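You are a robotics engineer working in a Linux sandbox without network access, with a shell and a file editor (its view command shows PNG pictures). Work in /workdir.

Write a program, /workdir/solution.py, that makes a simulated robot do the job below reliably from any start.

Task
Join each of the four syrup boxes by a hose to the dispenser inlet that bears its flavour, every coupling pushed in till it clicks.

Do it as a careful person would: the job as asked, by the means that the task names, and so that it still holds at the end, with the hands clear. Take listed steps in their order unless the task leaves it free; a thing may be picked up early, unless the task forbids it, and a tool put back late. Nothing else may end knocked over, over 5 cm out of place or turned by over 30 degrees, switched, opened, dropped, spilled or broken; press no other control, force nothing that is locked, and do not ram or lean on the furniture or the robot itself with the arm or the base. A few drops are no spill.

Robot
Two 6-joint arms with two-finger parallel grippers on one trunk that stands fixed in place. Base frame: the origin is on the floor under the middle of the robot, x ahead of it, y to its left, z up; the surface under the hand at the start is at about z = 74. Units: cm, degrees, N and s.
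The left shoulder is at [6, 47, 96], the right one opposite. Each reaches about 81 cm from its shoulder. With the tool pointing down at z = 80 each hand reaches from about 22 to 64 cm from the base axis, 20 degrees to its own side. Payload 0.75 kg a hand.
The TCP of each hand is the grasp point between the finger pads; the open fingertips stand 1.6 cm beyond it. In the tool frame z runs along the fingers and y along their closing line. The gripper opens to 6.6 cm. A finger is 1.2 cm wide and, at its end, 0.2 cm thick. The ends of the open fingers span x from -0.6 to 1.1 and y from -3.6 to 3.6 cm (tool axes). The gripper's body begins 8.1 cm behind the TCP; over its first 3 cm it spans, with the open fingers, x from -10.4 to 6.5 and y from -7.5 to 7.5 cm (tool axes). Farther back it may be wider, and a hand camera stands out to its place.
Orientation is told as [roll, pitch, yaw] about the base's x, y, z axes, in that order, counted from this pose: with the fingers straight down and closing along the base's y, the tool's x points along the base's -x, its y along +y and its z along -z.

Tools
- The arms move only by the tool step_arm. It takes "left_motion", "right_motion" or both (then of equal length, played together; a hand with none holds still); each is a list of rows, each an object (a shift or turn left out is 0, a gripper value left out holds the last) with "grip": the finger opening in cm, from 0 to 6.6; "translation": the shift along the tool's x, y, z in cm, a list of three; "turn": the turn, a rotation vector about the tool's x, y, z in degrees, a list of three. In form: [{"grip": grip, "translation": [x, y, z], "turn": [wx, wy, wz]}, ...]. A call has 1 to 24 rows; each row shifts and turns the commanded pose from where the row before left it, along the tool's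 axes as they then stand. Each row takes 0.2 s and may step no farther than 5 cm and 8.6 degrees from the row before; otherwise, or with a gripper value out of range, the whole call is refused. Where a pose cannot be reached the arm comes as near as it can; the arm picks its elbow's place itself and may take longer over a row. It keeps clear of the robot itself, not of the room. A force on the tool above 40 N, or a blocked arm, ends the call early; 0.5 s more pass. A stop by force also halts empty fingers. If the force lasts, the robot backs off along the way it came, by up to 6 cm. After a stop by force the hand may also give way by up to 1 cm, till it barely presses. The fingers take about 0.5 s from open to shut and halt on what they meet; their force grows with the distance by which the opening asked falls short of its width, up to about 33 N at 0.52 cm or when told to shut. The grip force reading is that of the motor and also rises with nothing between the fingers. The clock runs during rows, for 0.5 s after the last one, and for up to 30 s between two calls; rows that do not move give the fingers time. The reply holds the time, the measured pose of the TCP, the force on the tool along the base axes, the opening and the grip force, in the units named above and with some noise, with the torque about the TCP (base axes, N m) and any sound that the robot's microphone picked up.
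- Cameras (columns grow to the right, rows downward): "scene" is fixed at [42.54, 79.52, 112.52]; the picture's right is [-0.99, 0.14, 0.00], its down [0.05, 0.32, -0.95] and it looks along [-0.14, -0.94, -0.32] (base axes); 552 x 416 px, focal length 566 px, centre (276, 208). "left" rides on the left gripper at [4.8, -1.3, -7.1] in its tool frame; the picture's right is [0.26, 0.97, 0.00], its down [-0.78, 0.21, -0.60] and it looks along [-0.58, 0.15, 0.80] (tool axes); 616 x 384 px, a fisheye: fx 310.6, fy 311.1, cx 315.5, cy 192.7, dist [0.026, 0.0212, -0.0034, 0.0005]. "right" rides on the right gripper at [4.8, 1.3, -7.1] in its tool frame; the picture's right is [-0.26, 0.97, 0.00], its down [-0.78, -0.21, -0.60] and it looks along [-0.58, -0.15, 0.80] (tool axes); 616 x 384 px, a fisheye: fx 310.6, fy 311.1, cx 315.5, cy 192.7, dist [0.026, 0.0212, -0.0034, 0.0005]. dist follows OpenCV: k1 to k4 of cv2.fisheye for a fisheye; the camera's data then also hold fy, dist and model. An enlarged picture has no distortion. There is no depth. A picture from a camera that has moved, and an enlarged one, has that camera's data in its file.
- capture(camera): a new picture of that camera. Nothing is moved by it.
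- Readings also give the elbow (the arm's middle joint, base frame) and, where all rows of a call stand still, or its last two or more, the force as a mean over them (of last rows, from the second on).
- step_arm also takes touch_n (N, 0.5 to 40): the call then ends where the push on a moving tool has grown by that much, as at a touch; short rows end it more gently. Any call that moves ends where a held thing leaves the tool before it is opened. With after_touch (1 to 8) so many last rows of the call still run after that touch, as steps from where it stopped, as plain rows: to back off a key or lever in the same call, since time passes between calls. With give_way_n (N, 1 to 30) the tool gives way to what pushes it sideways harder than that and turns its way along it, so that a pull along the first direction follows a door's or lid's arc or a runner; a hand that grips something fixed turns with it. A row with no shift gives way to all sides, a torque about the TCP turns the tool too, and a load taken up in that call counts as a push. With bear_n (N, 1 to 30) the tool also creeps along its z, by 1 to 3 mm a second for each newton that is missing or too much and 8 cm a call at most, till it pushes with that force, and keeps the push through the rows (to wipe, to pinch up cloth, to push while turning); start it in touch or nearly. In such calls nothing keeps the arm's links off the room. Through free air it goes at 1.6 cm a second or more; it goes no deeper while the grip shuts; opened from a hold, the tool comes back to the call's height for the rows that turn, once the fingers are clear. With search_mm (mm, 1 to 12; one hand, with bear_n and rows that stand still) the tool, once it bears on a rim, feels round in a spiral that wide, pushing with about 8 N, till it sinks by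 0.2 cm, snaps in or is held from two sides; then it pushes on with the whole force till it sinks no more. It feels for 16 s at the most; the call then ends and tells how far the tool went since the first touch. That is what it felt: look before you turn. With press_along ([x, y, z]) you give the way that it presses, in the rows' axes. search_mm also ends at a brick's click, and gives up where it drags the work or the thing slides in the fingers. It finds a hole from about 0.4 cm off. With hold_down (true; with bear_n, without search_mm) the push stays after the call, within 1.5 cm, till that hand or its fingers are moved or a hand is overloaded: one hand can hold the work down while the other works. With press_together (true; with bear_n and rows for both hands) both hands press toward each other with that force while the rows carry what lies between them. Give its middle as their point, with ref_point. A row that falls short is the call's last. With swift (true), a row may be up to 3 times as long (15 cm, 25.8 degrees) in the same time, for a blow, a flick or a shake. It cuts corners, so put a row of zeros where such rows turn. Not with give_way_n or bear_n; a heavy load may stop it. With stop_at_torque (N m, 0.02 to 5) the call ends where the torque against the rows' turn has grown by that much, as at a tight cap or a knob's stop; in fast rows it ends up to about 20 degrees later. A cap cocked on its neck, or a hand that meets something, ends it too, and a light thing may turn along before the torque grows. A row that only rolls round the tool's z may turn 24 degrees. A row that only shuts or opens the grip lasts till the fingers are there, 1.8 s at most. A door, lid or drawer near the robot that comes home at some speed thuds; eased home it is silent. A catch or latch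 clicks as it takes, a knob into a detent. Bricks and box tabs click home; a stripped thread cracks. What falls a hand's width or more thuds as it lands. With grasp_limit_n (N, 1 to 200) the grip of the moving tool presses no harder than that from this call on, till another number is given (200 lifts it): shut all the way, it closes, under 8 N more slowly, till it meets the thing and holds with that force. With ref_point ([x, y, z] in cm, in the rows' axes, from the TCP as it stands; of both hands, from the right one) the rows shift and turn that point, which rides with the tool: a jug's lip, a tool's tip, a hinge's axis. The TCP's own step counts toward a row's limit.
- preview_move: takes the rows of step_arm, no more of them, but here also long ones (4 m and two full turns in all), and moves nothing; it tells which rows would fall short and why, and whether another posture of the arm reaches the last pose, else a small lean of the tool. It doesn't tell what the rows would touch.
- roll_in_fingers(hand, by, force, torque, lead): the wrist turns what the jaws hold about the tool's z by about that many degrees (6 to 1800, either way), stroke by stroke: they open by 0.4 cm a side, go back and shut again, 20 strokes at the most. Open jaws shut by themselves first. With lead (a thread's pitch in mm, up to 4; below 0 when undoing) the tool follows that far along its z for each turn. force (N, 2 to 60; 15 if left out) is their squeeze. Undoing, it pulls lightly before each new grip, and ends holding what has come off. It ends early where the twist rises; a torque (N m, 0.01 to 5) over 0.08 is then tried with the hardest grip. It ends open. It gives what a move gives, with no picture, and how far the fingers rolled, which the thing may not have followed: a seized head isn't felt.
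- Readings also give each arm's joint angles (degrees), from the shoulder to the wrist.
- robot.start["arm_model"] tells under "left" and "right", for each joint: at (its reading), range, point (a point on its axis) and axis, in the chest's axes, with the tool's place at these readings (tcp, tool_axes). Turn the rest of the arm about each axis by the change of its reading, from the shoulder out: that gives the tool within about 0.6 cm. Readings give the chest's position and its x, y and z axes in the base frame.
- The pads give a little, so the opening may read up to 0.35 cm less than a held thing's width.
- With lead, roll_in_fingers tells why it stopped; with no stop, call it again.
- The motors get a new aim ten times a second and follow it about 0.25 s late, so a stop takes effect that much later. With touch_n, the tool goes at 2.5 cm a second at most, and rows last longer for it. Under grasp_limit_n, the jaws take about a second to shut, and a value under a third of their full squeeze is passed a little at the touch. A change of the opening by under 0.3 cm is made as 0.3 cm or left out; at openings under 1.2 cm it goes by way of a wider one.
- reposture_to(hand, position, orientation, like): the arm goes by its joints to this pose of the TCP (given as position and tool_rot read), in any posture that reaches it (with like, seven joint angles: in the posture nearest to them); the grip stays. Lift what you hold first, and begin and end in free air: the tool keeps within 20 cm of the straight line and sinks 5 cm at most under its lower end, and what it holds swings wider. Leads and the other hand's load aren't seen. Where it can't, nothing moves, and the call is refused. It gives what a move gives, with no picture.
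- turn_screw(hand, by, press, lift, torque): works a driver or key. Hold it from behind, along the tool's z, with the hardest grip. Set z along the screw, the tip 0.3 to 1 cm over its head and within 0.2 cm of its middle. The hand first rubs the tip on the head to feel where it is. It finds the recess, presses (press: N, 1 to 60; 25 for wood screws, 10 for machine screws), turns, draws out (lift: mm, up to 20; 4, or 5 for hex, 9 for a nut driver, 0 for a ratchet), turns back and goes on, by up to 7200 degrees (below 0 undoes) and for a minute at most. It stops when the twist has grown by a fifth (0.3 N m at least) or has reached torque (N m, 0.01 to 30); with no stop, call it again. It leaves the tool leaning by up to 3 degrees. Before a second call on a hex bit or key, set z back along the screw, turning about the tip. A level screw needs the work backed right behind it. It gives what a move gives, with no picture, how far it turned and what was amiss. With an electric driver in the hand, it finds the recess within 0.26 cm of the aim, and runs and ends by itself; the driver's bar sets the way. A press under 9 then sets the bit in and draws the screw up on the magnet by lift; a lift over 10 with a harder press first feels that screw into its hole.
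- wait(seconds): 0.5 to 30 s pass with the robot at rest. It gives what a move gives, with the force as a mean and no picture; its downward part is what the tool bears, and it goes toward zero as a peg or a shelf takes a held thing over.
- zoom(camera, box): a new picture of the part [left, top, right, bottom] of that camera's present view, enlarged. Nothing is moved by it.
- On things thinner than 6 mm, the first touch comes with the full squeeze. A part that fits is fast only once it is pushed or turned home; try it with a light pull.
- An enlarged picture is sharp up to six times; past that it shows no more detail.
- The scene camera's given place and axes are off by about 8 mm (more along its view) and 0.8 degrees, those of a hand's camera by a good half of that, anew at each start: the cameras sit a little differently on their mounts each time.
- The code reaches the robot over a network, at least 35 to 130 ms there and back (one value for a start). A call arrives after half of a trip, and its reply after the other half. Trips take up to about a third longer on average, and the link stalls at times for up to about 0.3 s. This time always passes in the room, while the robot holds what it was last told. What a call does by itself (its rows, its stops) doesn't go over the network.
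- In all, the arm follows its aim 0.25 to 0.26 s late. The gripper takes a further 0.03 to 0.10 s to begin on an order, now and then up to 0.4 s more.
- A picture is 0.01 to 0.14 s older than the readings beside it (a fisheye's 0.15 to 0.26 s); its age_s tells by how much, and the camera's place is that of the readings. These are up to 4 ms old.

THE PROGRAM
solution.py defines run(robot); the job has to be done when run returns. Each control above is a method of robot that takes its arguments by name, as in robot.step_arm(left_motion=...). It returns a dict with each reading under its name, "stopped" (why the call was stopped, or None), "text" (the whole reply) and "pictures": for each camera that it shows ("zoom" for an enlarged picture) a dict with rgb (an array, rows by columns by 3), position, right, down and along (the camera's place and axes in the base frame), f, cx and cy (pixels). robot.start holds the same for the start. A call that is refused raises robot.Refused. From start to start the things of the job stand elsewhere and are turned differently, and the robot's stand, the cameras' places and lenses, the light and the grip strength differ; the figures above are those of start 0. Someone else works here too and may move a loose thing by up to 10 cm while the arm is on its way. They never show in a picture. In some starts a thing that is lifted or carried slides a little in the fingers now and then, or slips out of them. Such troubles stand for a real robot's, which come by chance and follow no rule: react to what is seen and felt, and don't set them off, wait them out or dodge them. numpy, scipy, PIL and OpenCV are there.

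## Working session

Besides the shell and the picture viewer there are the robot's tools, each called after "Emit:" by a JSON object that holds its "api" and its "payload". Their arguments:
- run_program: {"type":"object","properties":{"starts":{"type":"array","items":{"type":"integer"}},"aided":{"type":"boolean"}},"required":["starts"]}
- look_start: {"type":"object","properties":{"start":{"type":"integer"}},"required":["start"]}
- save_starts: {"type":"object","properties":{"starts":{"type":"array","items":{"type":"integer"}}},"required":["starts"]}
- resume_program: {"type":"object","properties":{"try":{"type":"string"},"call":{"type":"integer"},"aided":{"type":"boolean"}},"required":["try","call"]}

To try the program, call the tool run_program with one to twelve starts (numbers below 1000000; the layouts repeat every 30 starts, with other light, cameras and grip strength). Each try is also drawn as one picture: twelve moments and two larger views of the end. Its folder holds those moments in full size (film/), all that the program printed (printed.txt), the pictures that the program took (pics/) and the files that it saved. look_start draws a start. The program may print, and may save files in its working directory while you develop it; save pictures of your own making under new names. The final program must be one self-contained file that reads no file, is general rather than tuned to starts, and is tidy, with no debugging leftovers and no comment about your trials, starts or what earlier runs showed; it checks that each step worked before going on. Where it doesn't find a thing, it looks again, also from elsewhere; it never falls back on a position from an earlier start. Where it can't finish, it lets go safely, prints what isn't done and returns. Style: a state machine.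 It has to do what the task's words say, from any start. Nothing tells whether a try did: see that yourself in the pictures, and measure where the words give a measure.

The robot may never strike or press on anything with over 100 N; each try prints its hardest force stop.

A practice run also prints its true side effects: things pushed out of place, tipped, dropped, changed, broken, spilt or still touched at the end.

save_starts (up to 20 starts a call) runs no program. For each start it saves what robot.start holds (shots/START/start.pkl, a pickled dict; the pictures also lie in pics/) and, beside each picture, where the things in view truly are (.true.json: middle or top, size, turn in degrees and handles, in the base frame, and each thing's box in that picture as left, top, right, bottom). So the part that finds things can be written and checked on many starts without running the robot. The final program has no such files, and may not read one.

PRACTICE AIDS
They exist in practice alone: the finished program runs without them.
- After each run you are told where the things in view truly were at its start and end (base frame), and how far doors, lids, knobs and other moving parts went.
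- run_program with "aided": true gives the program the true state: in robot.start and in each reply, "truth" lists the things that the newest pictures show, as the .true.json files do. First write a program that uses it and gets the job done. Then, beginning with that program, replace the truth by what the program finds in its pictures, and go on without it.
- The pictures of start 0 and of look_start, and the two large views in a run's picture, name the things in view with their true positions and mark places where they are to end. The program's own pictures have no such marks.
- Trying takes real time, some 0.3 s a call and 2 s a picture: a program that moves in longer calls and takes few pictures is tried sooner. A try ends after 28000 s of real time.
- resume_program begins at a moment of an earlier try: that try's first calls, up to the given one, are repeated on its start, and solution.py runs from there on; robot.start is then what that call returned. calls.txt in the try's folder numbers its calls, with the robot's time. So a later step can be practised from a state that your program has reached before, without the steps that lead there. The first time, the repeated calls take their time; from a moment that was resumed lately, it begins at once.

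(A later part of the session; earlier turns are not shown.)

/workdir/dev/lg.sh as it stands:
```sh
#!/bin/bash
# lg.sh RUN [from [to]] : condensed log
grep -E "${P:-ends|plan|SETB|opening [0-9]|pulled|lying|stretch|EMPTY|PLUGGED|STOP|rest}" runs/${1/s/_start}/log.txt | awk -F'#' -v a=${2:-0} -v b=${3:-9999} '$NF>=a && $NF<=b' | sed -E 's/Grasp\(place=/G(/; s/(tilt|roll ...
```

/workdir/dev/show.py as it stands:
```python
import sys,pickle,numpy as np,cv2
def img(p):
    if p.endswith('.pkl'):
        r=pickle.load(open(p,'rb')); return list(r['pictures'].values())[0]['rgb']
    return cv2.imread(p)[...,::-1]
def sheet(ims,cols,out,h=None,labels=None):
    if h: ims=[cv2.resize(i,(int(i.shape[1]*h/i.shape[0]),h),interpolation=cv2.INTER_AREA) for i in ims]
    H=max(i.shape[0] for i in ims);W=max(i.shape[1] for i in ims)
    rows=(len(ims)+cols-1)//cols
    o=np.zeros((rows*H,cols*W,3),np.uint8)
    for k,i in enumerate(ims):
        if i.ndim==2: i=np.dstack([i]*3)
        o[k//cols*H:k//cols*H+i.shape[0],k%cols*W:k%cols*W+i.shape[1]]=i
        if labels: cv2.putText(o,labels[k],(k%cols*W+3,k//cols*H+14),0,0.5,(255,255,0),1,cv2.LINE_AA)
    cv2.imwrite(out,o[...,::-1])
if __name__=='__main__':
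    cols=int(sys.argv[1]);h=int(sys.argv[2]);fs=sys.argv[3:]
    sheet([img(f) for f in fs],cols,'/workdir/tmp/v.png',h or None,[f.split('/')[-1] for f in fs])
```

```bash
cd /workdir && cat dev/parts/f_hand.py
```

```text
# ------------------------------------------------------------------ handling a coupling

def hover(arm, goal, **options):
    """Goes to a pose by way of the height at which the hand clears the boxes."""
    above = goal.raised_to(CARRY_HEIGHT + 2)
    arm.follow(arm.route(arm.aim, above if arm.reaches(above) else goal) + [goal], **options)


def look_from_above(arm, survey, coupling, grasp):
    """How far off the survey this arm finds a coupling, when it looks from just above it."""
    middle, forward = coupling.at(COUPLING.middle), coupling.axis if grasp.backward else -coupling.axis
    for tilt, roll in sorted(itertools.product((0, 12, 25, 35), (0, 12, -12, 24, -24)), key=np.linalg.norm):
        axes = hand_axes(forward, tilt, roll)
        pose = Pose(middle - axes @ (arm.camera + [-8, 0, 22]), axes).raised_to(CARRY_HEIGHT + 1)
        if arm.reaches(pose, spare=1) and survey.obstacles.hand_clearance(pose, 6.6) > 2.5:
            break
    else:
        raise Setback('there is no room to look at the coupling')
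    hover(arm, pose, grip=6.6)
    area = HoseMap([arm.picture()], middle - 10, middle + 10)
    offset, likeness = area.offset_from(survey.map, middle)
    note('  above', tilt, roll, offset, likeness)
    keep('above', area, coupling, offset)
    if likeness < 0.4:
        raise Setback('the hoses no longer lie as they did')
    return offset


class Covered(Setback):
    """A close look does not show a coupling in the open."""


def see_coupling(arm, guess, roughly):
    """A lying coupling, from a close look at where it is guessed to be, `roughly` or by an earlier look."""
    middle, level = guess.at(COUPLING.middle), unit(guess.axis * LEVEL)
    picture = arm.close_up(arm.picture(), middle, 5 if roughly else 4)
    axes = axes_near(level, (-12, -6, 0, 6, 12), (-12, -6, 0, 5, 10, 15))
    for sideways, deep, axes in [(1.8, 1.5, axes), (2.8, 2, axes)] if roughly else [(0.6, 0.5, [guess.axis]), (0.8, 1.5, axes)]:
        found, share = locate(picture, COUPLING, guess, shifts_in_view(picture, middle, sideways, deep), axes)
        note('  lying', found.origin - guess.origin, found.axis, share)
        if share > 0.7 and found.at(COUPLING.middle)[2] < middle[2] + 2.3:
            return found
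    raise Covered('the coupling does not lie open where it was')


def see_stretch(arm, guess, roughly):
    """Likewise a stretch of hose."""
    middle, left = guess.at(COUPLING.middle), axes_along(guess.axis)[1]
    area = HoseMap([arm.picture()], middle - 8, middle + 8)
    options = [lying(middle + aside * left, axis) for axis in axes_near(guess.axis, range(-12, 13, 4))
               for aside in np.linspace(-1, 1, 41) * (2 if roughly else 0.8)]
    found = max(options, key=lambda stretch: area.whiteness(stretch) - 0.1 * distance(stretch, guess))
    note('  stretch', found.at(3.1) - middle, area.whiteness(found))
    keep('above', area, found, 0)
    if area.whiteness(found) < 0.5:
        raise Setback('the hose does not lie where it was')
    return found


def approach(arm, survey, coupling, grasp):
    """Brings the open fingers over a surveyed coupling; returns that as the hand finds it."""
    coupling = coupling.shifted(look_from_above(arm, survey, coupling, grasp))
    hover(arm, backed_off(grasp.pose(coupling), 5.5), grip=4.2)
    return (see_stretch if grasp.on_hose else see_coupling)(arm, coupling, roughly=True)


def descend(arm, goal, upward, lowest):
    """Lowers the fingers in short steps until they touch something or are down; returns their height above the goal."""
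    for _ in range(20):
        height = (arm.pose.position - goal.position) @ upward
        note('   down', arm.pose.position - goal.position, arm.force)
        if arm.force @ upward > 7:
            arm.follow([arm.aim.shifted(0.25 * upward)])
            break
        if height < lowest + 0.2:
            break
        arm.correct(goal.shifted(max(lowest, height - (0.55 if height > 0.6 else 0.25)) * upward))
    return height


def take(arm, coupling, grasp):
    """Grips a lying coupling from just above it; returns how it lies in the tool's axes."""
    arm.correct(backed_off(grasp.pose(coupling), 3.2))
    coupling = (see_stretch if grasp.on_hose else see_coupling)(arm, coupling, roughly=False)
    goal, upward = grasp.pose(coupling), grasp.upward(coupling)
    arm.correct(goal.shifted(2.4 * upward), grip=grasp.opening)
    # A hose is so thin that the fingertips have to touch the table.
    if descend(arm, goal, upward, -1.2 if grasp.on_hose else 0) > 0.75:
        raise Setback('a finger has come down on something')
    arm.grip(0, grasp_limit_n=15 if grasp.on_hose else 200)
    note('  opening', arm.opening)
    check_grip(arm, grasp)
    return coupling.to_tool(arm.pose)


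def lift(arm, held, grasp):
    lifted = arm.aim.shifted(2 * UP)
    back = 2 * held.to_base(arm.pose).axis + UP
    arm.follow([lifted, lifted.shifted(back), backed_off(lifted, 5).raised_to(CARRY_HEIGHT)], step=2.5)
    check_grip(arm, grasp)


def pull(arm, tug):
    """Draws the gripped hose along, just above the table and the other hoses."""
    goal = Pose(arm.aim.position + tug.shift, tug.rotation @ arm.aim.axes)
    raised = arm.aim.shifted(TUG_HEIGHT * UP)
    arm.follow([raised] + arm.route(raised, goal.shifted(TUG_HEIGHT * UP)), step=1.5)
    note('  pulled', arm.opening, arm.pose.position - goal.position)
    arm.follow([goal.shifted(UP)], step=1.5)


def check_grip(arm, grasp):
    least, most = (0.25, 1.2) if grasp.on_hose else (1.45, 2.0)
    if not least < arm.opening < most:
        raise Setback('the fingers do not hold what they should')


def lay_down(arm, place, grasp):
    goal = grasp.pose(place)
    hover(arm, goal.shifted(3 * UP), step=3)
    arm.correct(goal.shifted(1.5 * UP))
    arm.correct(goal.shifted(0.3 * UP))
    note('  laid', arm.pose.position - goal.position)


def let_go(arm):
    """Opens the fingers a little and draws them off upward."""
    arm.aim = arm.aim if np.linalg.norm(arm.aim.position - arm.pose.position) < 5 else arm.pose
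    arm.grip(np.clip(arm.opening, 3.0, 6.6), grasp_limit_n=200)
    if arm.aim.position[2] < CARRY_HEIGHT:
        clear = backed_off(arm.aim, 5)
        arm.follow([clear, clear.raised_to(CARRY_HEIGHT + 2)], step=2.5)


def see_held(arm, picture, held):
    """The coupling between the fingers, in the tool's axes; where it is not to be made out, it stays as it was `held`."""
    guess = held.to_base(arm.pose)
    coupling, share = refine(picture, COUPLING, guess)
    if share < 0.65:
        shifts = grid(np.arange(-1.4, 1.41, 0.1), np.arange(-0.4, 0.41, 0.1), np.arange(-0.9, 0.91, 0.15))
        pitched = [turn(np.radians(pitch) * arm.pose.axes[:, 1]) @ guess.axis for pitch in range(-30, 31, 5)]
        coupling, share = max((coupling, share), locate(picture, COUPLING, guess, shifts @ axes_along(guess.axis), pitched),
                              key=lambda fit: fit[1])
    coupling = coupling.to_tool(arm.pose)
    note('  held', coupling, share)
    between_fingers = abs(coupling.at(COUPLING.middle)[1]) < 0.35 and abs(coupling.axis[1]) < 0.2
    return coupling if share > LEAST_SHARE and between_fingers else held


def fingertip_view(arm, overview):
    return arm.close_up(overview, overview.eye + 10 * overview.ray((320, 175)), 3.8)


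def search_socket(arm, overview, flavour, guess):
    """The socket of this flavour near the guess, as the overview shows it, or None."""
    middle = guess.at(SOCKET.middle)
    spots = overview.point(np.reshape(colour_spots(overview, flavour, overview.pixels_per_cm(middle), 0.06), (-1, 2)), middle[2])
    for spot in sorted(spots, key=lambda spot: np.linalg.norm(spot - middle))[:2]:
        if np.linalg.norm(spot - middle) < 13:
            socket = fit_socket(arm.close_up(overview, spot, 3.5), flavour, spot, guess.axis, (-16, -8, 0, 8, 16), 2.5)
            note('  spot', spot - middle, socket)
            if socket is not None:
                return socket
    return None


def find_socket(arm, held, flavour, guess, roll):
    """Carries the coupling to above the socket and looks for it; returns the hold and the socket as seen from there."""
    axes = plugging_pose(held, guess, 0, roll).axes
    for sight in ((-4.5, -7, 20), (-4.5, 7, 20), (-10, -9, 24), (-2, 9, 24)):
        pose = Pose(guess.origin - axes @ (arm.camera + np.multiply(sight, [1, -arm.side, 1])), axes).raised_to(CARRY_HEIGHT)
        if arm.reaches(pose):
            arm.travel(pose, step=3.5)
            overview = arm.picture()
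            socket = search_socket(arm, overview, flavour, guess)
            if socket is not None:
                return see_held(arm, fingertip_view(arm, overview), held), socket
    raise Setback('the socket is not to be seen')


class Plugging:
    """Leads a held coupling into a socket by sight, and presses it home."""

    def __init__(self, arm, held, socket, flavour, roll):
        self.arm, self.held, self.socket, self.roll = arm, held, socket, roll
        front = self.pose(4.5)
        arm.travel(front.shifted(front.axes @ [0, -1.2 * arm.side, 0] + 0.7 * UP), step=3)
        self.overview, middle = arm.picture(), socket.at(SOCKET.middle)
        self.socket = fit_socket(arm.close_up(self.overview, middle, 3.5), flavour, middle, socket.axis, range(-10, 11, 5), 1.5)
        if self.socket is None:
            raise Setback('the socket is lost from sight')
        self.lags, self.twist = {}, 0

    def pose(self, gap, twist=0):
        return plugging_pose(self.held, self.socket, gap, self.roll + twist)

    def tip(self):
        """How deep the tip is in the socket, and how far off its axis."""
        depth, *aside = axes_along(self.socket.axis) @ (self.arm.pose.to_base(self.held.origin) - self.socket.origin)
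        return depth, np.linalg.norm(aside)

    def measure(self, settled):
        """Fits the coupling and, unless that hides it, the socket anew in one picture; a `settled` socket keeps its axis."""
        picture = fingertip_view(self.arm, self.overview)
        self.held = see_held(self.arm, picture, self.held)
        coupling = self.held.to_base(self.arm.pose)
        options = dict(fixed_axis=settled, covered=lambda points: COUPLING.hides(coupling, picture.eye, points))
        fit = refine(picture, SOCKET, self.socket, **options)
        if 0 < fit[1] < 0.7:
            shifts = shifts_in_view(picture, self.socket.at(SOCKET.middle), 0.8, 0.5)
            axes = axes_near(self.socket.axis, (0,) if settled else (-5, 0, 5))
            fit = max(fit, locate(picture, SOCKET, self.socket, shifts, axes, **options), key=lambda fit: fit[1])
        if fit[1] > LEAST_SHARE:
            self.socket = fit[0]
        note('  socket', *fit, 'tip', *self.tip(), np.degrees(axes_along(self.socket.axis) @ -coupling.axis)[1:])

    def rehearse(self):
        """Twists to and fro in free air, to learn how the joints lag either way."""
        for twist in (-TWIST, TWIST, -TWIST):
            self.arm.follow([self.pose(3, twist)], step=3)
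            self.lags[twist] = self.arm.lag()
        self.arm.follow([self.pose(3)], step=3)

    def line_up(self):
        for gap in (2.4, 1.7, 1.1, 0.5, 0.35, 0.25):
            self.arm.correct(self.pose(gap))
            self.measure(settled=gap < 1.5)
            if gap < 1 and self.tip()[1] < 0.1:
                return

    def enter(self):
        """Pushes straight on from before the mouth; returns whether the tip has gone in."""
        arm = self.arm
        arm.correct(self.pose(0.05))
        lag, axis = arm.lag(), self.socket.axis
        for force in (3, 6, 9, 12, 15, 18):
            pose = self.pose(-np.clip(self.tip()[0] + 0.15, 0, STEM_LENGTH))
            arm.follow([arm.pressing(pose, lag, force * axis, self.socket.origin)], step=3)
            note('   straight', force, *self.tip(), np.array(arm.reply[arm.name + '_force']))
            if self.tip()[0] > 0.7 or self.tip()[1] > 0.5:
                break
        self.measure(settled=True)
        return self.tip()[0] > 0.3 and self.tip()[1] < 0.25

    def strokes(self, forces):
        """Presses with these forces in turn while twisting to and fro, which eases the seal; yields after each stroke."""
        arm = self.arm
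        for force, twist in itertools.product(forces, (TWIST, -TWIST, TWIST, -TWIST)):
            gap = -min(self.tip()[0], STEM_LENGTH + 0.3)
            arm.follow([arm.pressing(self.pose(gap, angle), self.lags[twist], force * self.socket.axis, self.socket.origin)
                        for angle in np.linspace(self.twist, twist, 5)], step=3)
            self.twist = twist
            note('   stroke', force, twist, *self.tip(), np.array(arm.reply[arm.name + '_force']), arm.clicks)
            yield

    def ease_off(self):
        arm = self.arm
        arm.follow([arm.pressing(arm.pose, np.mean(list(self.lags.values()), 0), np.zeros(3), self.socket.origin)], step=3)

    def press_home(self):
        """Returns whether the coupling has clicked home; if not, it is out of the socket again."""
        clicks = self.arm.clicks
        if self.enter() and self.arm.clicks == clicks:
            for _ in self.strokes((12, 14, 16, 18, 20, 22, 24)):
                if self.arm.clicks > clicks or self.tip()[1] > 0.7:
                    break
        if self.arm.clicks > clicks:
            self.ease_off()
            return True
        self.draw_out()
        return False

    def draw_out(self):
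        if self.tip()[0] > 0.3 and not any(self.tip()[0] < 0 for _ in self.strokes((-6, -10, -14, -17, -20))):
            self.ease_off()
            raise Stuck('the coupling neither clicks nor comes out')
        self.arm.follow([self.pose(1.5, self.twist), self.pose(3)], step=2)
        self.twist = 0


class Stuck(Setback):
    """The coupling sits in a socket, so the hand must not carry it off."""
```

```bash
cd /workdir && cat dev/parts/g_job.py; cat dev/dbg.py
```

```text
# ------------------------------------------------------------------ the job

class Job:
    """A state machine: each state is a method that returns the next one.

    A hose goes to its box first and is then traced from there to its other end, which goes to the inlet.
    A coupling that no one hand can both pick and plug is first laid down where one can.
    """
    MOST_ROUNDS = 45

    def __init__(self, robot):
        self.robot = robot
        self.arms = {arm.side: arm for arm in (Arm(robot, 'left'), Arm(robot, 'right'))}
        self.corrections = {side: np.eye(3) for side in self.arms}
        self.sockets, self.side_of, self.order, self.plugged = {}, {}, [], set()
        self.rounds = self.attempt = 0
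        self.arm = self.taker = self.survey = self.target = self.hint = None
        self.coupling = self.grasp = self.held = self.socket = self.roll = self.after_pick = self.tug = None
        self.start_afresh()

    def start_afresh(self):
        """Forgets what went wrong with the last target."""
        self.failed_grasps, self.phantoms, self.covered, self.failed_ways = [], [], [], []
        self.shifts, self.doubts, self.doubtful = 0, 0, False

    def run(self):
        state = self.find_the_sockets
        while state is not None:
            note(f'[{max(a.reply["time"] for a in self.arms.values()):.0f}]', state.__name__)
            try:
                state = state()
            except (Setback, self.robot.Refused) as trouble:
                note('SETBACK', state.__name__, trouble)
                self.attempt += 1
                state = self.recover(state, trouble)

    def recover(self, failed, trouble):
        """The state that follows on a setback."""
        if failed in (self.go_to_coupling, self.pick):
            self.failed_grasps.append((self.coupling, self.grasp))
        if isinstance(trouble, Covered):
            self.covered.append(self.coupling)
        if failed in (self.carry, self.insert):
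            self.failed_ways.append((self.arm, self.grasp.tilt))
            if self.arm.opening > 0.3 and not isinstance(trouble, Stuck):
                return self.put_down
        if failed == self.release:
            return self.look if self.order else self.find_the_sockets
        return None if failed == self.finish else self.release

    def use(self, arm):
        """Makes this the working arm, with the other out of its way."""
        if arm is not self.arm:
            other = self.arms[-arm.side]
            other.travel(Pose(np.array([30, 42 * other.side, 104]), hand_axes(X, 0)))
            self.arm = arm

    def survey_side(self, side):
        self.use(self.arms[side])
        pictures = look_over(self.arm, middle_of_inlets(self.sockets)[1], self.attempt)
        keep('survey', pictures, self, side)
        self.survey = Survey(side, pictures, self.corrections[side], self.sockets, self.plugged)
        self.sockets = self.survey.sockets

    def amend(self, surveyed, found):
        """Lets what the hand has found from nearby correct this survey and the later ones of its side."""
        self.survey.amend(surveyed, found)
        self.corrections[self.survey.side], self.sockets = self.survey.correction, self.survey.sockets

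    @property
    def anchor(self):
        """The socket that holds the other end of the hose for the target, or None."""
        return next((key for key in self.plugged if key[0] == self.target[0]), None)

    def candidates(self):
        """The hoses whose ends may serve for the target, the best first."""
        survey, begun = self.survey, {flavour for flavour, _ in self.plugged} | {self.target[0]}
        spare_hose = any(side == survey.side and flavour not in begun for flavour, side in self.side_of.items())
        hoses = survey.far_ends(self.anchor, self.hint, spare_hose) if self.anchor else survey.first_ends(spare_hose)
        for i, (path, end, cost) in enumerate(hoses):
            misses = sum(distance(end, place) < 3 for place in self.phantoms)
            hoses[i] = Hose(path, end, cost + 8 * (1 - survey.certainty(end)) * misses)
        hoses.sort(key=lambda hose: hose.cost)
        note('  ends', *[f'{cost:.1f}@{end.at(3)[:2]}' for _, end, cost in hoses[:4]])
        keep('ends', self, hoses)
        self.doubtful = bool(self.anchor and spare_hose and self.doubts < 3 and len(hoses) > 1 and hoses[1].cost - hoses[0].cost < 4)
        return hoses

    # ---- states

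    def find_the_sockets(self):
        self.rounds += 1
        if self.rounds > 4:
            return self.finish
        found = {}
        for side, arm in self.arms.items():
            self.use(arm)
            found[side] = find_sockets(socket_map(look_over(arm, 0, self.attempt)))
        both = [key for key in found[1] if key in found[-1] and key[1] == 'inlet']
        offset = np.median([found[1][key].origin - found[-1][key].origin for key in both], 0)
        middle = middle_of_inlets({**found[1], **found[-1]})[1]
        for key in itertools.product(FLAVOURS, ('box', 'inlet')):
            lines = [(side, sockets[key].shifted(-side * offset / 2)) for side, sockets in found.items() if key in sockets]
            if not lines:
                raise Setback(f'the {key[0]} {key[1]} is not to be seen')
            side, self.sockets[key] = max(lines, key=lambda item: item[0] * (item[1].origin[1] - middle))
        return self.settle_the_order

    def settle_the_order(self):
        middle = middle_of_inlets(self.sockets)[1]
        aside = {flavour: self.sockets[flavour, 'box'].origin[1] - middle for flavour in FLAVOURS}
        self.side_of = {flavour: int(np.sign(aside[flavour])) for flavour in FLAVOURS}
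        # First the side whose hoses have to change hands, while there is room for that; on each side the outer box first.
        flavours = sorted(FLAVOURS, key=lambda flavour: (aside[flavour] * (middle + 2) > 0, -abs(aside[flavour])))
        self.order = list(itertools.product(flavours, ('box', 'inlet')))
        return self.look

    def look(self):
        self.rounds += 1
        self.target = next((key for key in self.order if key not in self.plugged), None)
        if self.target is None or self.rounds > self.MOST_ROUNDS:
            return self.finish
        self.survey_side(self.side_of[self.target[0]])
        if self.survey.empty_sockets():
            note('EMPTY', self.survey.empty_sockets())
            self.plugged -= self.survey.empty_sockets()
            return self.look
        return self.choose

    def choose(self):
        """Settles which hand takes which coupling how, and whether that goes to the socket or to another place first."""
        survey, hoses = self.survey, self.candidates()
        self.doubts += self.doubtful
        if self.doubtful and self.doubts == 1:
            raise Setback('it is not clear which coupling ends the hose')
        plugging = {(arm, tilt): plugging_roll(arm, survey, self.target, self.sockets[self.target], nominal_hold(tilt), 1)
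                    for arm in self.arms.values() for tilt in (25, 35)}
        plugging = {way: found[0] + 2 * self.failed_ways.count(way) for way, found in plugging.items() if found is not None}
        note('  target', self.target, {(a.name, t): round(c, 1) for (a, t), c in plugging.items()})
        if not plugging or not hoses:
            raise Setback('no coupling is to be seen' if plugging else 'no hand reaches the socket')
        self.taker, least = min(plugging, key=plugging.get)[0], min(plugging.values())
        ways = [(cost - least, arm, [grasp for grasp in PLUGGING_GRASPS if grasp.tilt == tilt], self.carry)
                for (arm, tilt), cost in plugging.items() if not self.doubtful]
        ways += [(8, arm, SHIFTING_GRASPS, self.put_down) for arm in self.arms.values()]
        plans = []
        for hose, (cost, arm, grasps, then) in itertools.product(hoses[:1] if self.anchor else hoses, ways):
            found = best_grasp(arm, survey, hose.end, grasps, self.failed_grasps)
            if found is not None:
                cost += 20 * sum(distance(hose.end, place) < 3 or survey.certainty(hose.end) < 0.4 for place in self.covered)
                plans.append((hose.cost + cost + found[0], arm, hose.end, found[1], then))
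        best = min(plans, key=lambda plan: plan[0], default=None)
        if best is None or best[0] > hoses[0].cost + 20:
            self.tug = best_tug(hoses[:3], self.arms.values(), survey, survey.plugged.get(self.anchor), self.failed_grasps)
            if self.tug is not None and (best is None or self.tug.cost + 14 < best[0]):
                best = self.tug.cost + 14, self.tug.arm, self.tug.stretch, self.tug.grasp, self.draw_free
        if best is None:
            raise Setback('no coupling can be grasped')
        cost, arm, self.coupling, self.grasp, self.after_pick = best
        note('  plan', cost, arm.name, self.coupling, self.grasp, self.after_pick.__name__, 'doubtful' * int(self.doubtful))
        keep('plan', self, arm)
        self.use(arm)
        return self.go_to_coupling

    def go_to_coupling(self):
        found = approach(self.arm, self.survey, self.coupling, self.grasp)
        if not self.grasp.on_hose:
            if not self.anchor:
                hoses = self.survey.hoses_from(self.coupling)
                self.hint = Hint(hoses[0].end.shifted(found.origin - self.coupling.origin), 4) if hoses else None
            self.amend(self.coupling.at(COUPLING.middle), found.at(COUPLING.middle))
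        self.coupling = found
        return self.pick

    def pick(self):
        self.held = take(self.arm, self.coupling, self.grasp)
        if not self.grasp.on_hose:
            lift(self.arm, self.held, self.grasp)
        return self.after_pick

    def draw_free(self):
        """Tugs at the hose. The next look tells what that has done; a further tug will take hold elsewhere."""
        self.failed_grasps.append((self.coupling, self.grasp))
        self.phantoms, self.covered, self.hint = self.phantoms + self.covered, [], Hint(self.tug.outcome, 3)
        pull(self.arm, self.tug)
        return self.release

    def carry(self):
        """Brings the coupling to above the socket, and finds the socket and the roll of the hand for it."""
        arm, (flavour, kind), guess = self.arm, self.target, self.sockets[self.target]
        way = plugging_roll(arm, self.survey, self.target, guess, nominal_hold(self.grasp.tilt), 0)
        if way is None:
            raise Setback('the socket is out of reach')
        arm.renew_aim()
        self.held, self.socket = find_socket(arm, self.held, flavour, guess, way[1])
        check_grip(arm, self.grasp)
        note('  guess', self.socket.origin - guess.origin)
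        if kind == 'inlet':
            self.amend(guess.origin, self.socket.origin)
        else:
            self.sockets[self.target] = Line(np.r_[self.socket.origin[:2], SOCKET_HEIGHT], unit(self.socket.axis * LEVEL))
        way = plugging_roll(arm, self.survey, self.target, self.socket, self.held, 0)
        note('  roll', way, 'place', -self.held.origin @ self.held.axis, 'tilt', tilt_of(self.held))
        if way is None or -self.held.origin @ self.held.axis < 2.45 or tilt_of(self.held) > 45:
            raise Setback('the coupling cannot be plugged in as it lies in the fingers')
        self.roll = way[1]
        return self.insert

    def insert(self):
        plugging = Plugging(self.arm, self.held, self.socket, self.target[0], self.roll)
        plugging.rehearse()
        for _ in range(3):
            plugging.line_up()
            if plugging.press_home():
                self.plugged.add(self.target)
                self.start_afresh()
                note('PLUGGED', self.target)
                return self.release
        raise Setback('the coupling does not click')

    def put_down(self):
        arm, survey = self.arm, self.survey
        if arm.pose.position[2] < CARRY_HEIGHT - 3:
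            back = arm.aim.shifted(3 * self.held.to_base(arm.aim).axis)
            arm.follow([back, back.raised_to(CARRY_HEIGHT)], step=2)
        self.shifts += 1
        place, laying = resting_place(survey, arm, self.grasp, self.taker, min(2 * self.shifts + 1, 8),
                                      self.coupling, survey.plugged.get(self.anchor))
        self.hint = Hint(place, 0 if self.doubtful else 20)
        lay_down(arm, place, laying)
        return self.release

    def release(self):
        let_go(self.arm)
        return self.look if self.order else self.find_the_sockets

    def finish(self):
        for side in self.arms:
            self.use(self.arms[side])
        keep('final', self)
        for flavour, kind in itertools.product(FLAVOURS, ('box', 'inlet')):
            if (flavour, kind) not in self.plugged:
                print(f'Not done: no coupling has clicked into the {flavour} {kind}.')


def run(robot):
    Job(robot).run()
# ---- development helpers
import pickle
np.set_printoptions(precision=2, suppress=True, linewidth=220)
def fmt(a):
    if isinstance(a, Line): return f'L({a.origin} {a.axis})'
    if isinstance(a, (float, np.floating)): return f'{a:.2f}'
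    return str(a)
def note(*a):
    with open('log.txt', 'a') as f: print(*[fmt(x) for x in a], f'#{_count[0]}', file=f)
_count = [0]
def save_img(name, rgb):
    _count[0] += 1
    cv2.imwrite(f'd{_count[0]:03d}_{name}.jpg', rgb[..., ::-1], [1, 88])
def draw_fit(picture, shape, line, text=''):
    im = (255 * (picture.rgb / 255.) ** 0.7).astype('u1').copy()
    im[~picture.clear, 2] = 120
    for u in picture.project(shape.outline(line, picture.eye)[0]):
        if np.isfinite(u).all() and np.abs(u).max() < 5000: cv2.circle(im, (int(u[0]), int(u[1])), 1, (255, 0, 0), -1)
    cv2.putText(im, text, (5, 40), 0, 0.8, (255, 255, 0), 2)
    return im
_locate, _refine, _inside = locate, refine, [0]
def locate(picture, shape, *a, **k):
    _inside[0] = 1; r = _locate(picture, shape, *a, **k); _inside[0] = 0
    if r[1] < 0.65 and shape in (SOCKET, COUPLING):
        st = {**{k: v for k, v in picture.__dict__.items() if k not in ('log', 'rgb', 'clear')}, 'rgb': cv2.imencode('.png', picture.rgb)[1], 'clear': np.packbits(picture.clear)}
        pickle.dump((st, shape is SOCKET, tuple(a[0])), open(f'l{_count[0] + 1:03d}.pkl', 'wb'))
    save_img('loc_' + ('S' if shape is SOCKET else 'C'), draw_fit(picture, shape, r[0], f'{r[1]:.2f}')); return r
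def refine(picture, shape, *a, **k):
    r = _refine(picture, shape, *a, **k)
    if not _inside[0]: save_img('ref_' + ('S' if shape is SOCKET else 'C'), draw_fit(picture, shape, r[0], f'{r[1]:.2f}'))
    return r
def truth_marks(things, C=None, S=None):
    C = [] if C is None else C; S = {} if S is None else S
    for t in things:
        if t['name'] == 'syrup hose': hose = t
        if 'coupling' in t['name']:
            c = np.array(t['centre']); k = np.array(hose['corners']); d = np.linalg.norm(k - c, axis=1); a = unit(k[d.argmin()] - c)
            if d.min() < 3.2 and not any(np.linalg.norm(o.at(2.85) - c) < 1 for o in C): C.append(Line(c - 2.85 * a, a))
        if 'box' in t['name']:
            a = heading(np.radians(t['yaw'] + 90)); S[t['name'].split()[0], 'box'] = Line(np.array([*t['centre'][:2], 78.2]) - 11.6 * a, a)
        if 'disp' in t['name']:
            for n, dy in zip(('mint', 'lemon', 'grape', 'peach'), (7.5, 2.5, -2.5, -7.5)): S[n, 'inlet'] = Line(np.array([t['centre'][0] - 11.6, t['centre'][1] + dy, 78.2]), X)
    return C, S

def topdown(m, im=None, k=2):
    if im is None: im=np.clip(np.exp(m.log)-15,0,255).astype('u1')
    elif im.ndim==2: im=np.dstack([(np.clip(im,0,1)*255).astype('u1')]*3)
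    out=cv2.resize(np.ascontiguousarray(np.swapaxes(im,0,1)[::-1,::-1]),None,fx=k,fy=k)
    def px(p):
        c=(np.asarray(p)[...,:2]-m.low)/m.CELL*k
        return np.stack([out.shape[1]-c[...,1],out.shape[0]-c[...,0]],-1).round().astype(int)
    return out,px
_kept = {}
def draw_survey(s, ends=(), coupling=None, text=''):
    im, px = topdown(s.map, k=1.5)
    for k, l in s.sockets.items(): cv2.line(im, px(s.map.image_of(l.origin)), px(s.map.image_of(l.at(2))), (0, 0, 0), 1)
    for c in s.loose: cv2.circle(im, px(c.at(3.1)), 1 + int(2.5 * s.certainty(c)), (0, 160, 0), -1)
    cv2.line(im, px([s.edge, -99]), px([s.edge, 99]), (255, 128, 0), 1)
    for hose, col in zip(ends[:2], ((255, 0, 0), (0, 0, 255))):
        if len(hose.path) > 1: cv2.polylines(im, [px(hose.path)], False, col, 1)
    for path, end, cost in ends[:3]:
        cv2.putText(im, f'{cost:.0f}', px(end.at(-1.5)), 0, .5, (255, 255, 0), 1)
    if coupling is not None: cv2.circle(im, px(coupling.at(3.1)), 13, (255, 0, 255), 1)
    cv2.putText(im, text, (5, im.shape[0] - 8), 0, .55, (255, 255, 0), 2)
    return im
_truths = []
_picture = Arm.picture
def _pic(self):
    r = self.robot.capture(camera=self.name); _truths.append(r.get('truth')); del _truths[:-5]
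    return self.develop(r['pictures'][self.name])
Arm.picture = _pic
def true_hoses(truths):
    H = {}
    for t in truths:
        if isinstance(t, dict): t = t.get('things') or sum([v for v in t.values() if isinstance(v, list)], [])
        hose = None
        for x in t or []:
            if x['name'] == 'syrup hose':
                c = np.array(x['centre']); hose = next((k for k in H if np.linalg.norm(c - k) < 0.6), tuple(c)); H.setdefault(hose, [])
            if 'coupling' in x['name'] and hose is not None and not any(np.linalg.norm(np.array(x['centre']) - o) < 0.6 for o in H[hose]): H[hose].append(np.array(x['centre']))
    return list(H.values())
def judge(j):
    H = _kept.get('truth')
    if not H or j.grasp.on_hose: return ''
    p = j.coupling.at(2.85); d, h, c = min(((np.linalg.norm((c - p)[:2]) + 3 * (c[2] > 77.5), i, k) for i, h in enumerate(H) for k, c in enumerate(h)))
    other = [o for k, o in enumerate(H[h]) if k != c]; low = [o for h in H for o in h if o[2] < 73]
    good = (other and np.linalg.norm(other[0] - j.survey.plugged[j.anchor].at(2.85)) < 5) if j.anchor else not (other and other[0][2] > 77.9)
    return f'true {d:.1f} ' + ('' if good and d < 4.5 else 'WRONG ') + ('LOW' if low else '')
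def keep(what, *a):
    if what == 'survey':
        pictures, j, side = a; _count[0] += 1; _kept.pop('ends', None); _kept['truth'] = true_hoses(_truths)
        state = [{**{k: v for k, v in p.__dict__.items() if k not in ('log', 'rgb', 'clear')}, 'rgb': cv2.imencode('.png', p.rgb)[1], 'clear': np.packbits(p.clear)} for p in pictures]
        pickle.dump(dict(pictures=state, known={k: tuple(v) for k, v in j.sockets.items()}, plugged=set(j.plugged), side=side, truth=_kept['truth'], correction=j.corrections[side],
                         target=j.target, hint=j.hint and (tuple(j.hint.place), j.hint.weight)), open(f's{_count[0]:03d}.pkl', 'wb'))
        note('  survey', f's{_count[0]:03d}')
    if what == 'ends': _kept['ends'] = a[1]
    if what == 'plan':
        j, arm = a; note('  judge', judge(j))
        im = draw_survey(j.survey, _kept.get('ends', ()), j.coupling, f'{_count[0] + 1} {j.target[0]} {j.target[1]} {arm.name} {j.after_pick.__name__}')
        if j.grasp.on_hose:
            px = topdown(j.survey.map, k=1.5)[1]; t = j.tug; g = t.stretch.at(3.1); cv2.arrowedLine(im, px(g), px(g + t.shift), (0, 255, 255), 2); cv2.line(im, px(t.outcome.at(1)), px(t.outcome.at(5.7)), (0, 255, 0), 2)
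        save_img('map', im)
    if what == 'above':
        area, c, off = a; im, px = topdown(area, k=3); cv2.line(im, px(c.shifted(off).origin), px(c.shifted(off).at(5.7)), (255, 0, 0), 1); save_img('above', im)
    if what == 'final':
        j = a[0]; print('rounds', j.rounds, 'setbacks', j.attempt, 'plugged', len(j.plugged)); pairs = set()
        for side in (1, -1):
            try:
                j.survey_side(side); save_img('map', draw_survey(j.survey, text='final'))
                for h in _kept['truth']:
                    keys = [min(j.sockets, key=lambda k: np.linalg.norm(j.sockets[k].at(-1.4) - c)) if abs(c[2] - 78.2) < 0.25 else ('loose', '') for c in h]
                    if len(keys) == 2: pairs.add(' '.join(sorted(k[0][:2] + k[1][:1] for k in keys)))
            except Setback as e: note('final', e)
        note('PAIRS', sorted(pairs)); j.use(j.arms[1])

Job.MOST_ROUNDS = 28
_recover = Job.recover
def _rec(self, *a):
    if self.attempt >= 8: self.rounds = 99
    return _recover(self, *a)
Job.recover = _rec
```

```bash
cd /workdir && dev/lg.sh 037s12 85 110 | cut -c1-200 | head -70; cat dev/maps.py | head -30
```

```text
PLUGGED ('mint', 'box') #85
 ends -0.8@[ 50.45 -24.85] 19.2@[ 50.64 -34.7 ] 21.2@[ 47.56 -33.52] 26.3@[ -5.77 -17.53] #86
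 plan 7.36 right L([ 53.45 -24.85] [-1. 0. 0.]) G(3.3, 25, 0, 3.4) put_down #86
 lying [0.26 0.21 0.04] [-1. -0.04 0.01] 0.80 #89
 lying [ 0.06 0.07 -0.04] [-1. -0.04 0. ] 0.82 #90
 opening 1.65 #90
 rest 5.38 L([36.11 9.76] [-0.34 -0.94 0. ]) G(3.3, 25, 0, 2.7) #90
 ends 1.0@[34.59 7.56] 33.1@[31.6 9.16] 34.1@[38.62 10.16] 35.4@[ 51.49 -35.79] #91
 plan 10.49 right L([34.2 10.53] [ 0.13 -0.99 0. ]) G(3.3, 25, 0, 3.4) put_down #91
 lying [-0.49 -0.21 -0.41] [ 0.16 -0.99 0.06] 0.87 #94
 lying [ 0.01 0.09 -0.01] [ 0.16 -0.99 0.06] 0.88 #95
 opening 1.65 #95
 rest 3.78 L([35.97 14.03] [-0.34 -0.94 0. ]) G(3.3, 25, -10, 2.7) #95
 ends 3.2@[34.43 8.43] 32.0@[38.47 9.43] 32.5@[ 51.94 -36.32] 34.7@[30.65 8.03] #96
 plan 11.19 right L([33.65 11.33] [ 0.26 -0.97 0. ]) G(3.3, 25, 0, 3.4) put_down #96
 lying [-0.55 -0.09 -0.38] [ 0.29 -0.96 0.03] 0.88 #99
 lying [0.05 0.08 0.03] [ 0.29 -0.96 0.02] 0.85 #100
 opening 1.65 #100
 rest 5.09 L([34.47 15.25] [-0.28 -0.96 0. ]) G(3.3, 25, -18, 2.7) #100
 ends 8.2@[35.03 8.09] 33.3@[ 51.94 -36.46] 35.7@[38.67 9.29] 36.3@[30.45 7.49] #101
 plan 16.16 right L([34.25 10.99] [ 0.26 -0.97 0. ]) G(3.3, 25, 0, 3.4) put_down #101
 lying [-0.54 0. -0.38] [ 0.29 -0.96 0.03] 0.87 #104
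 lying [0.05 0.08 0.02] [ 0.29 -0.96 0.02] 0.86 #105
 opening 1.65 #105
 rest 6.89 L([36.21 14.] [-0.34 -0.94 0. ]) G(3.3, 25, -18, 2.7) #105
 ends 2.4@[34.54 8.81] 28.6@[38.37 9.61] 33.0@[ 51.64 -36.14] 37.1@[30.15 7.81] #106
 plan 10.37 right L([34.15 11.78] [ 0.13 -0.99 0. ]) G(3.3, 25, 0, 3.4) put_down #106
 lying [-0.65 -0.26 -0.36] [ 0.27 -0.96 0.02] 0.90 #109
 lying [-0. 0.1 0.04] [ 0.28 -0.96 0.02] 0.85 #110
 opening 1.65 #110
 rest 5.91 L([34.37 15.11] [-0.29 -0.96 0. ]) G(3.3, 25, -18, 2.7) #110
"""maps.py RUN:i,j,k ... : sheet of the i-th maps (or #N: last picture of kind map at or before N; dN: that picture)"""
import sys,glob,os
sys.path.insert(0,'/workdir/dev')
from show import sheet,img
fs=[]
for a in sys.argv[3:]:
    run,idx=a.split(':'); run=run.replace('s','_start'); M=sorted(glob.glob(f'/workdir/runs/{run}/d*_map.jpg'))
    for i in idx.split(','):
        if i[0]=='d': fs+=glob.glob(f'/workdir/runs/{run}/d{int(i[1:]):03d}_*')
        elif i[0]=='#': fs.append([m for m in M if int(os.path.basename(m)[1:4])<=int(i[1:])+1][-1])
        else: fs.append(M[int(i)])
if os.path.exists('/workdir/tmp/v.png'): os.remove('/workdir/tmp/v.png')
sheet([img(f) for f in fs],int(sys.argv[1]),'/workdir/tmp/v.png',int(sys.argv[2]),[f.split('_start')[1].split('_')[0] for f in fs])
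```

```bash
cd /workdir && python3 dev/maps.py 4 330 037s12:0,1,2,3,4,5,6,7,8,9,10,11 && echo ok
```

```text
ok
```

View /workdir/tmp/v.png

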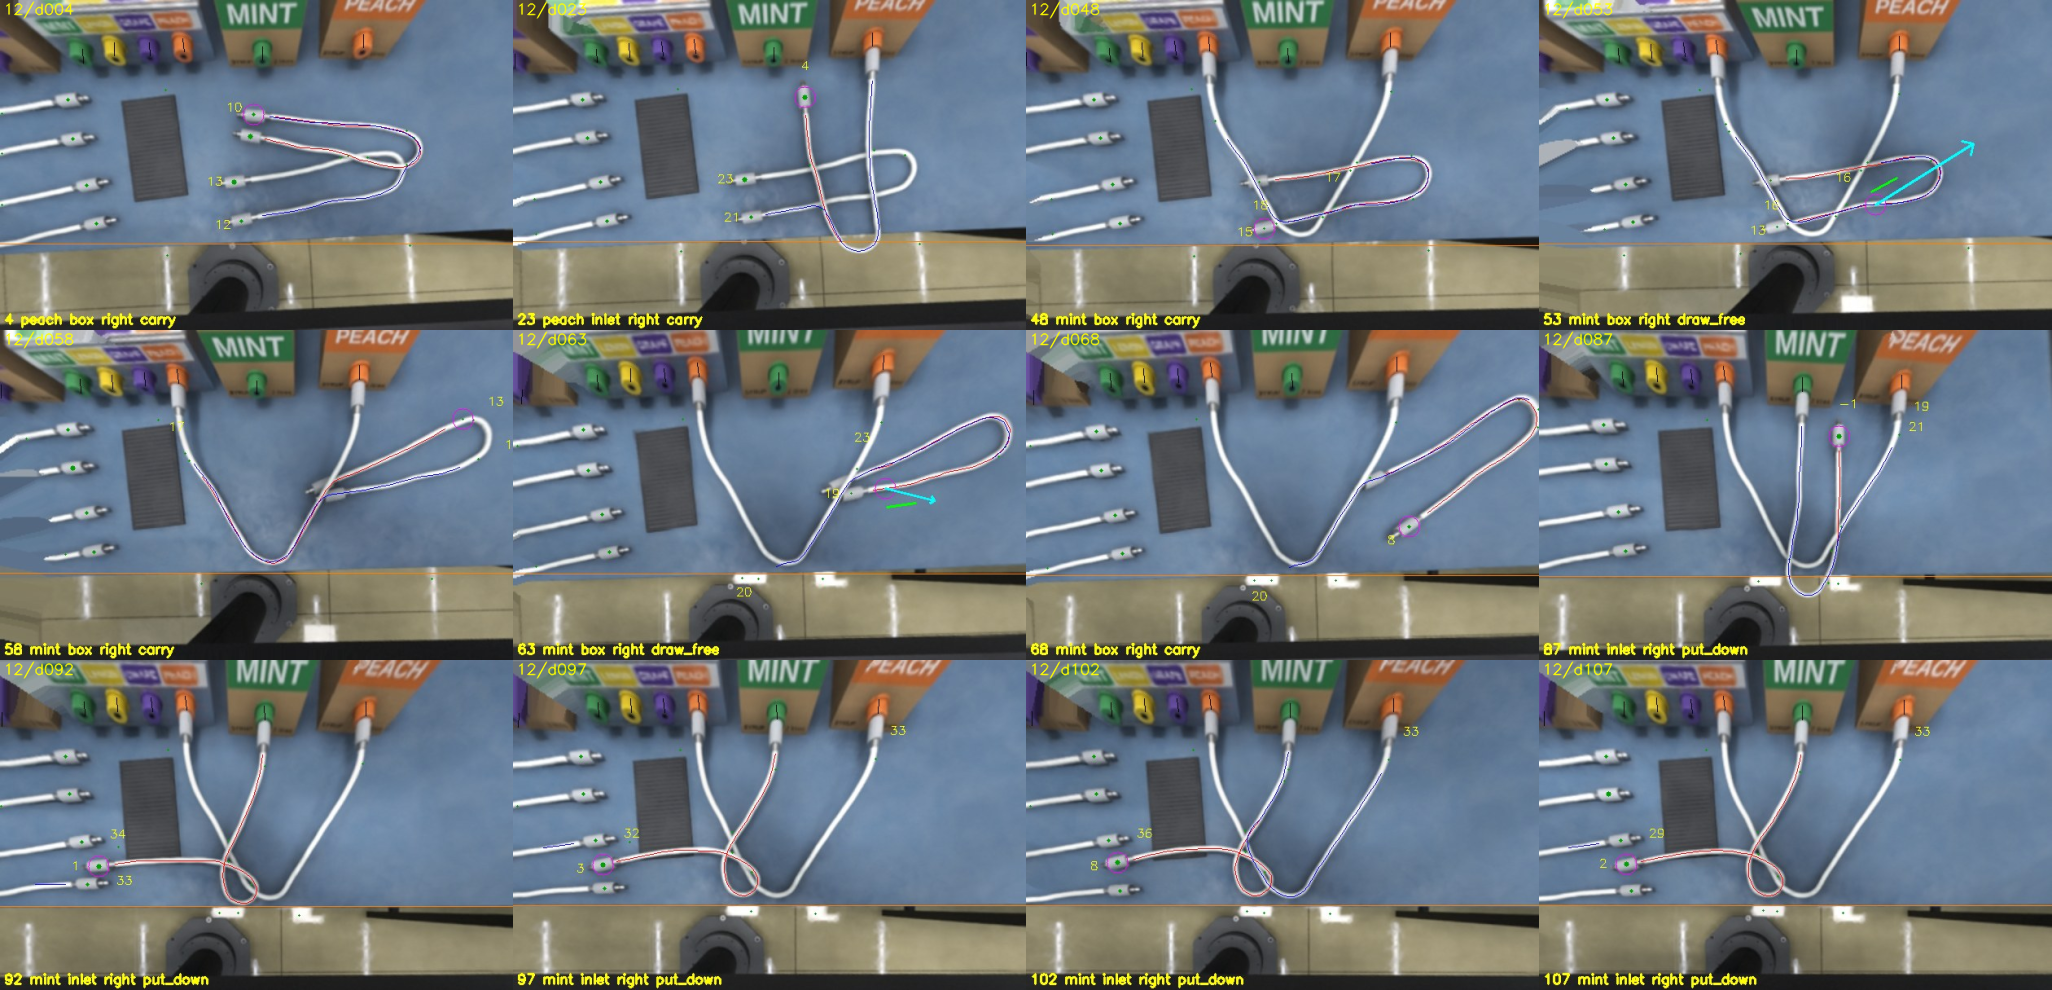

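```bash
cd /workdir && python3 dev/maps.py 4 330 037s3:0,1,2,3 037s23:0,1,2,3 037s4:6,7,8,9 037s16:0,1,2,3 && echo ok
```

```text
ok
```

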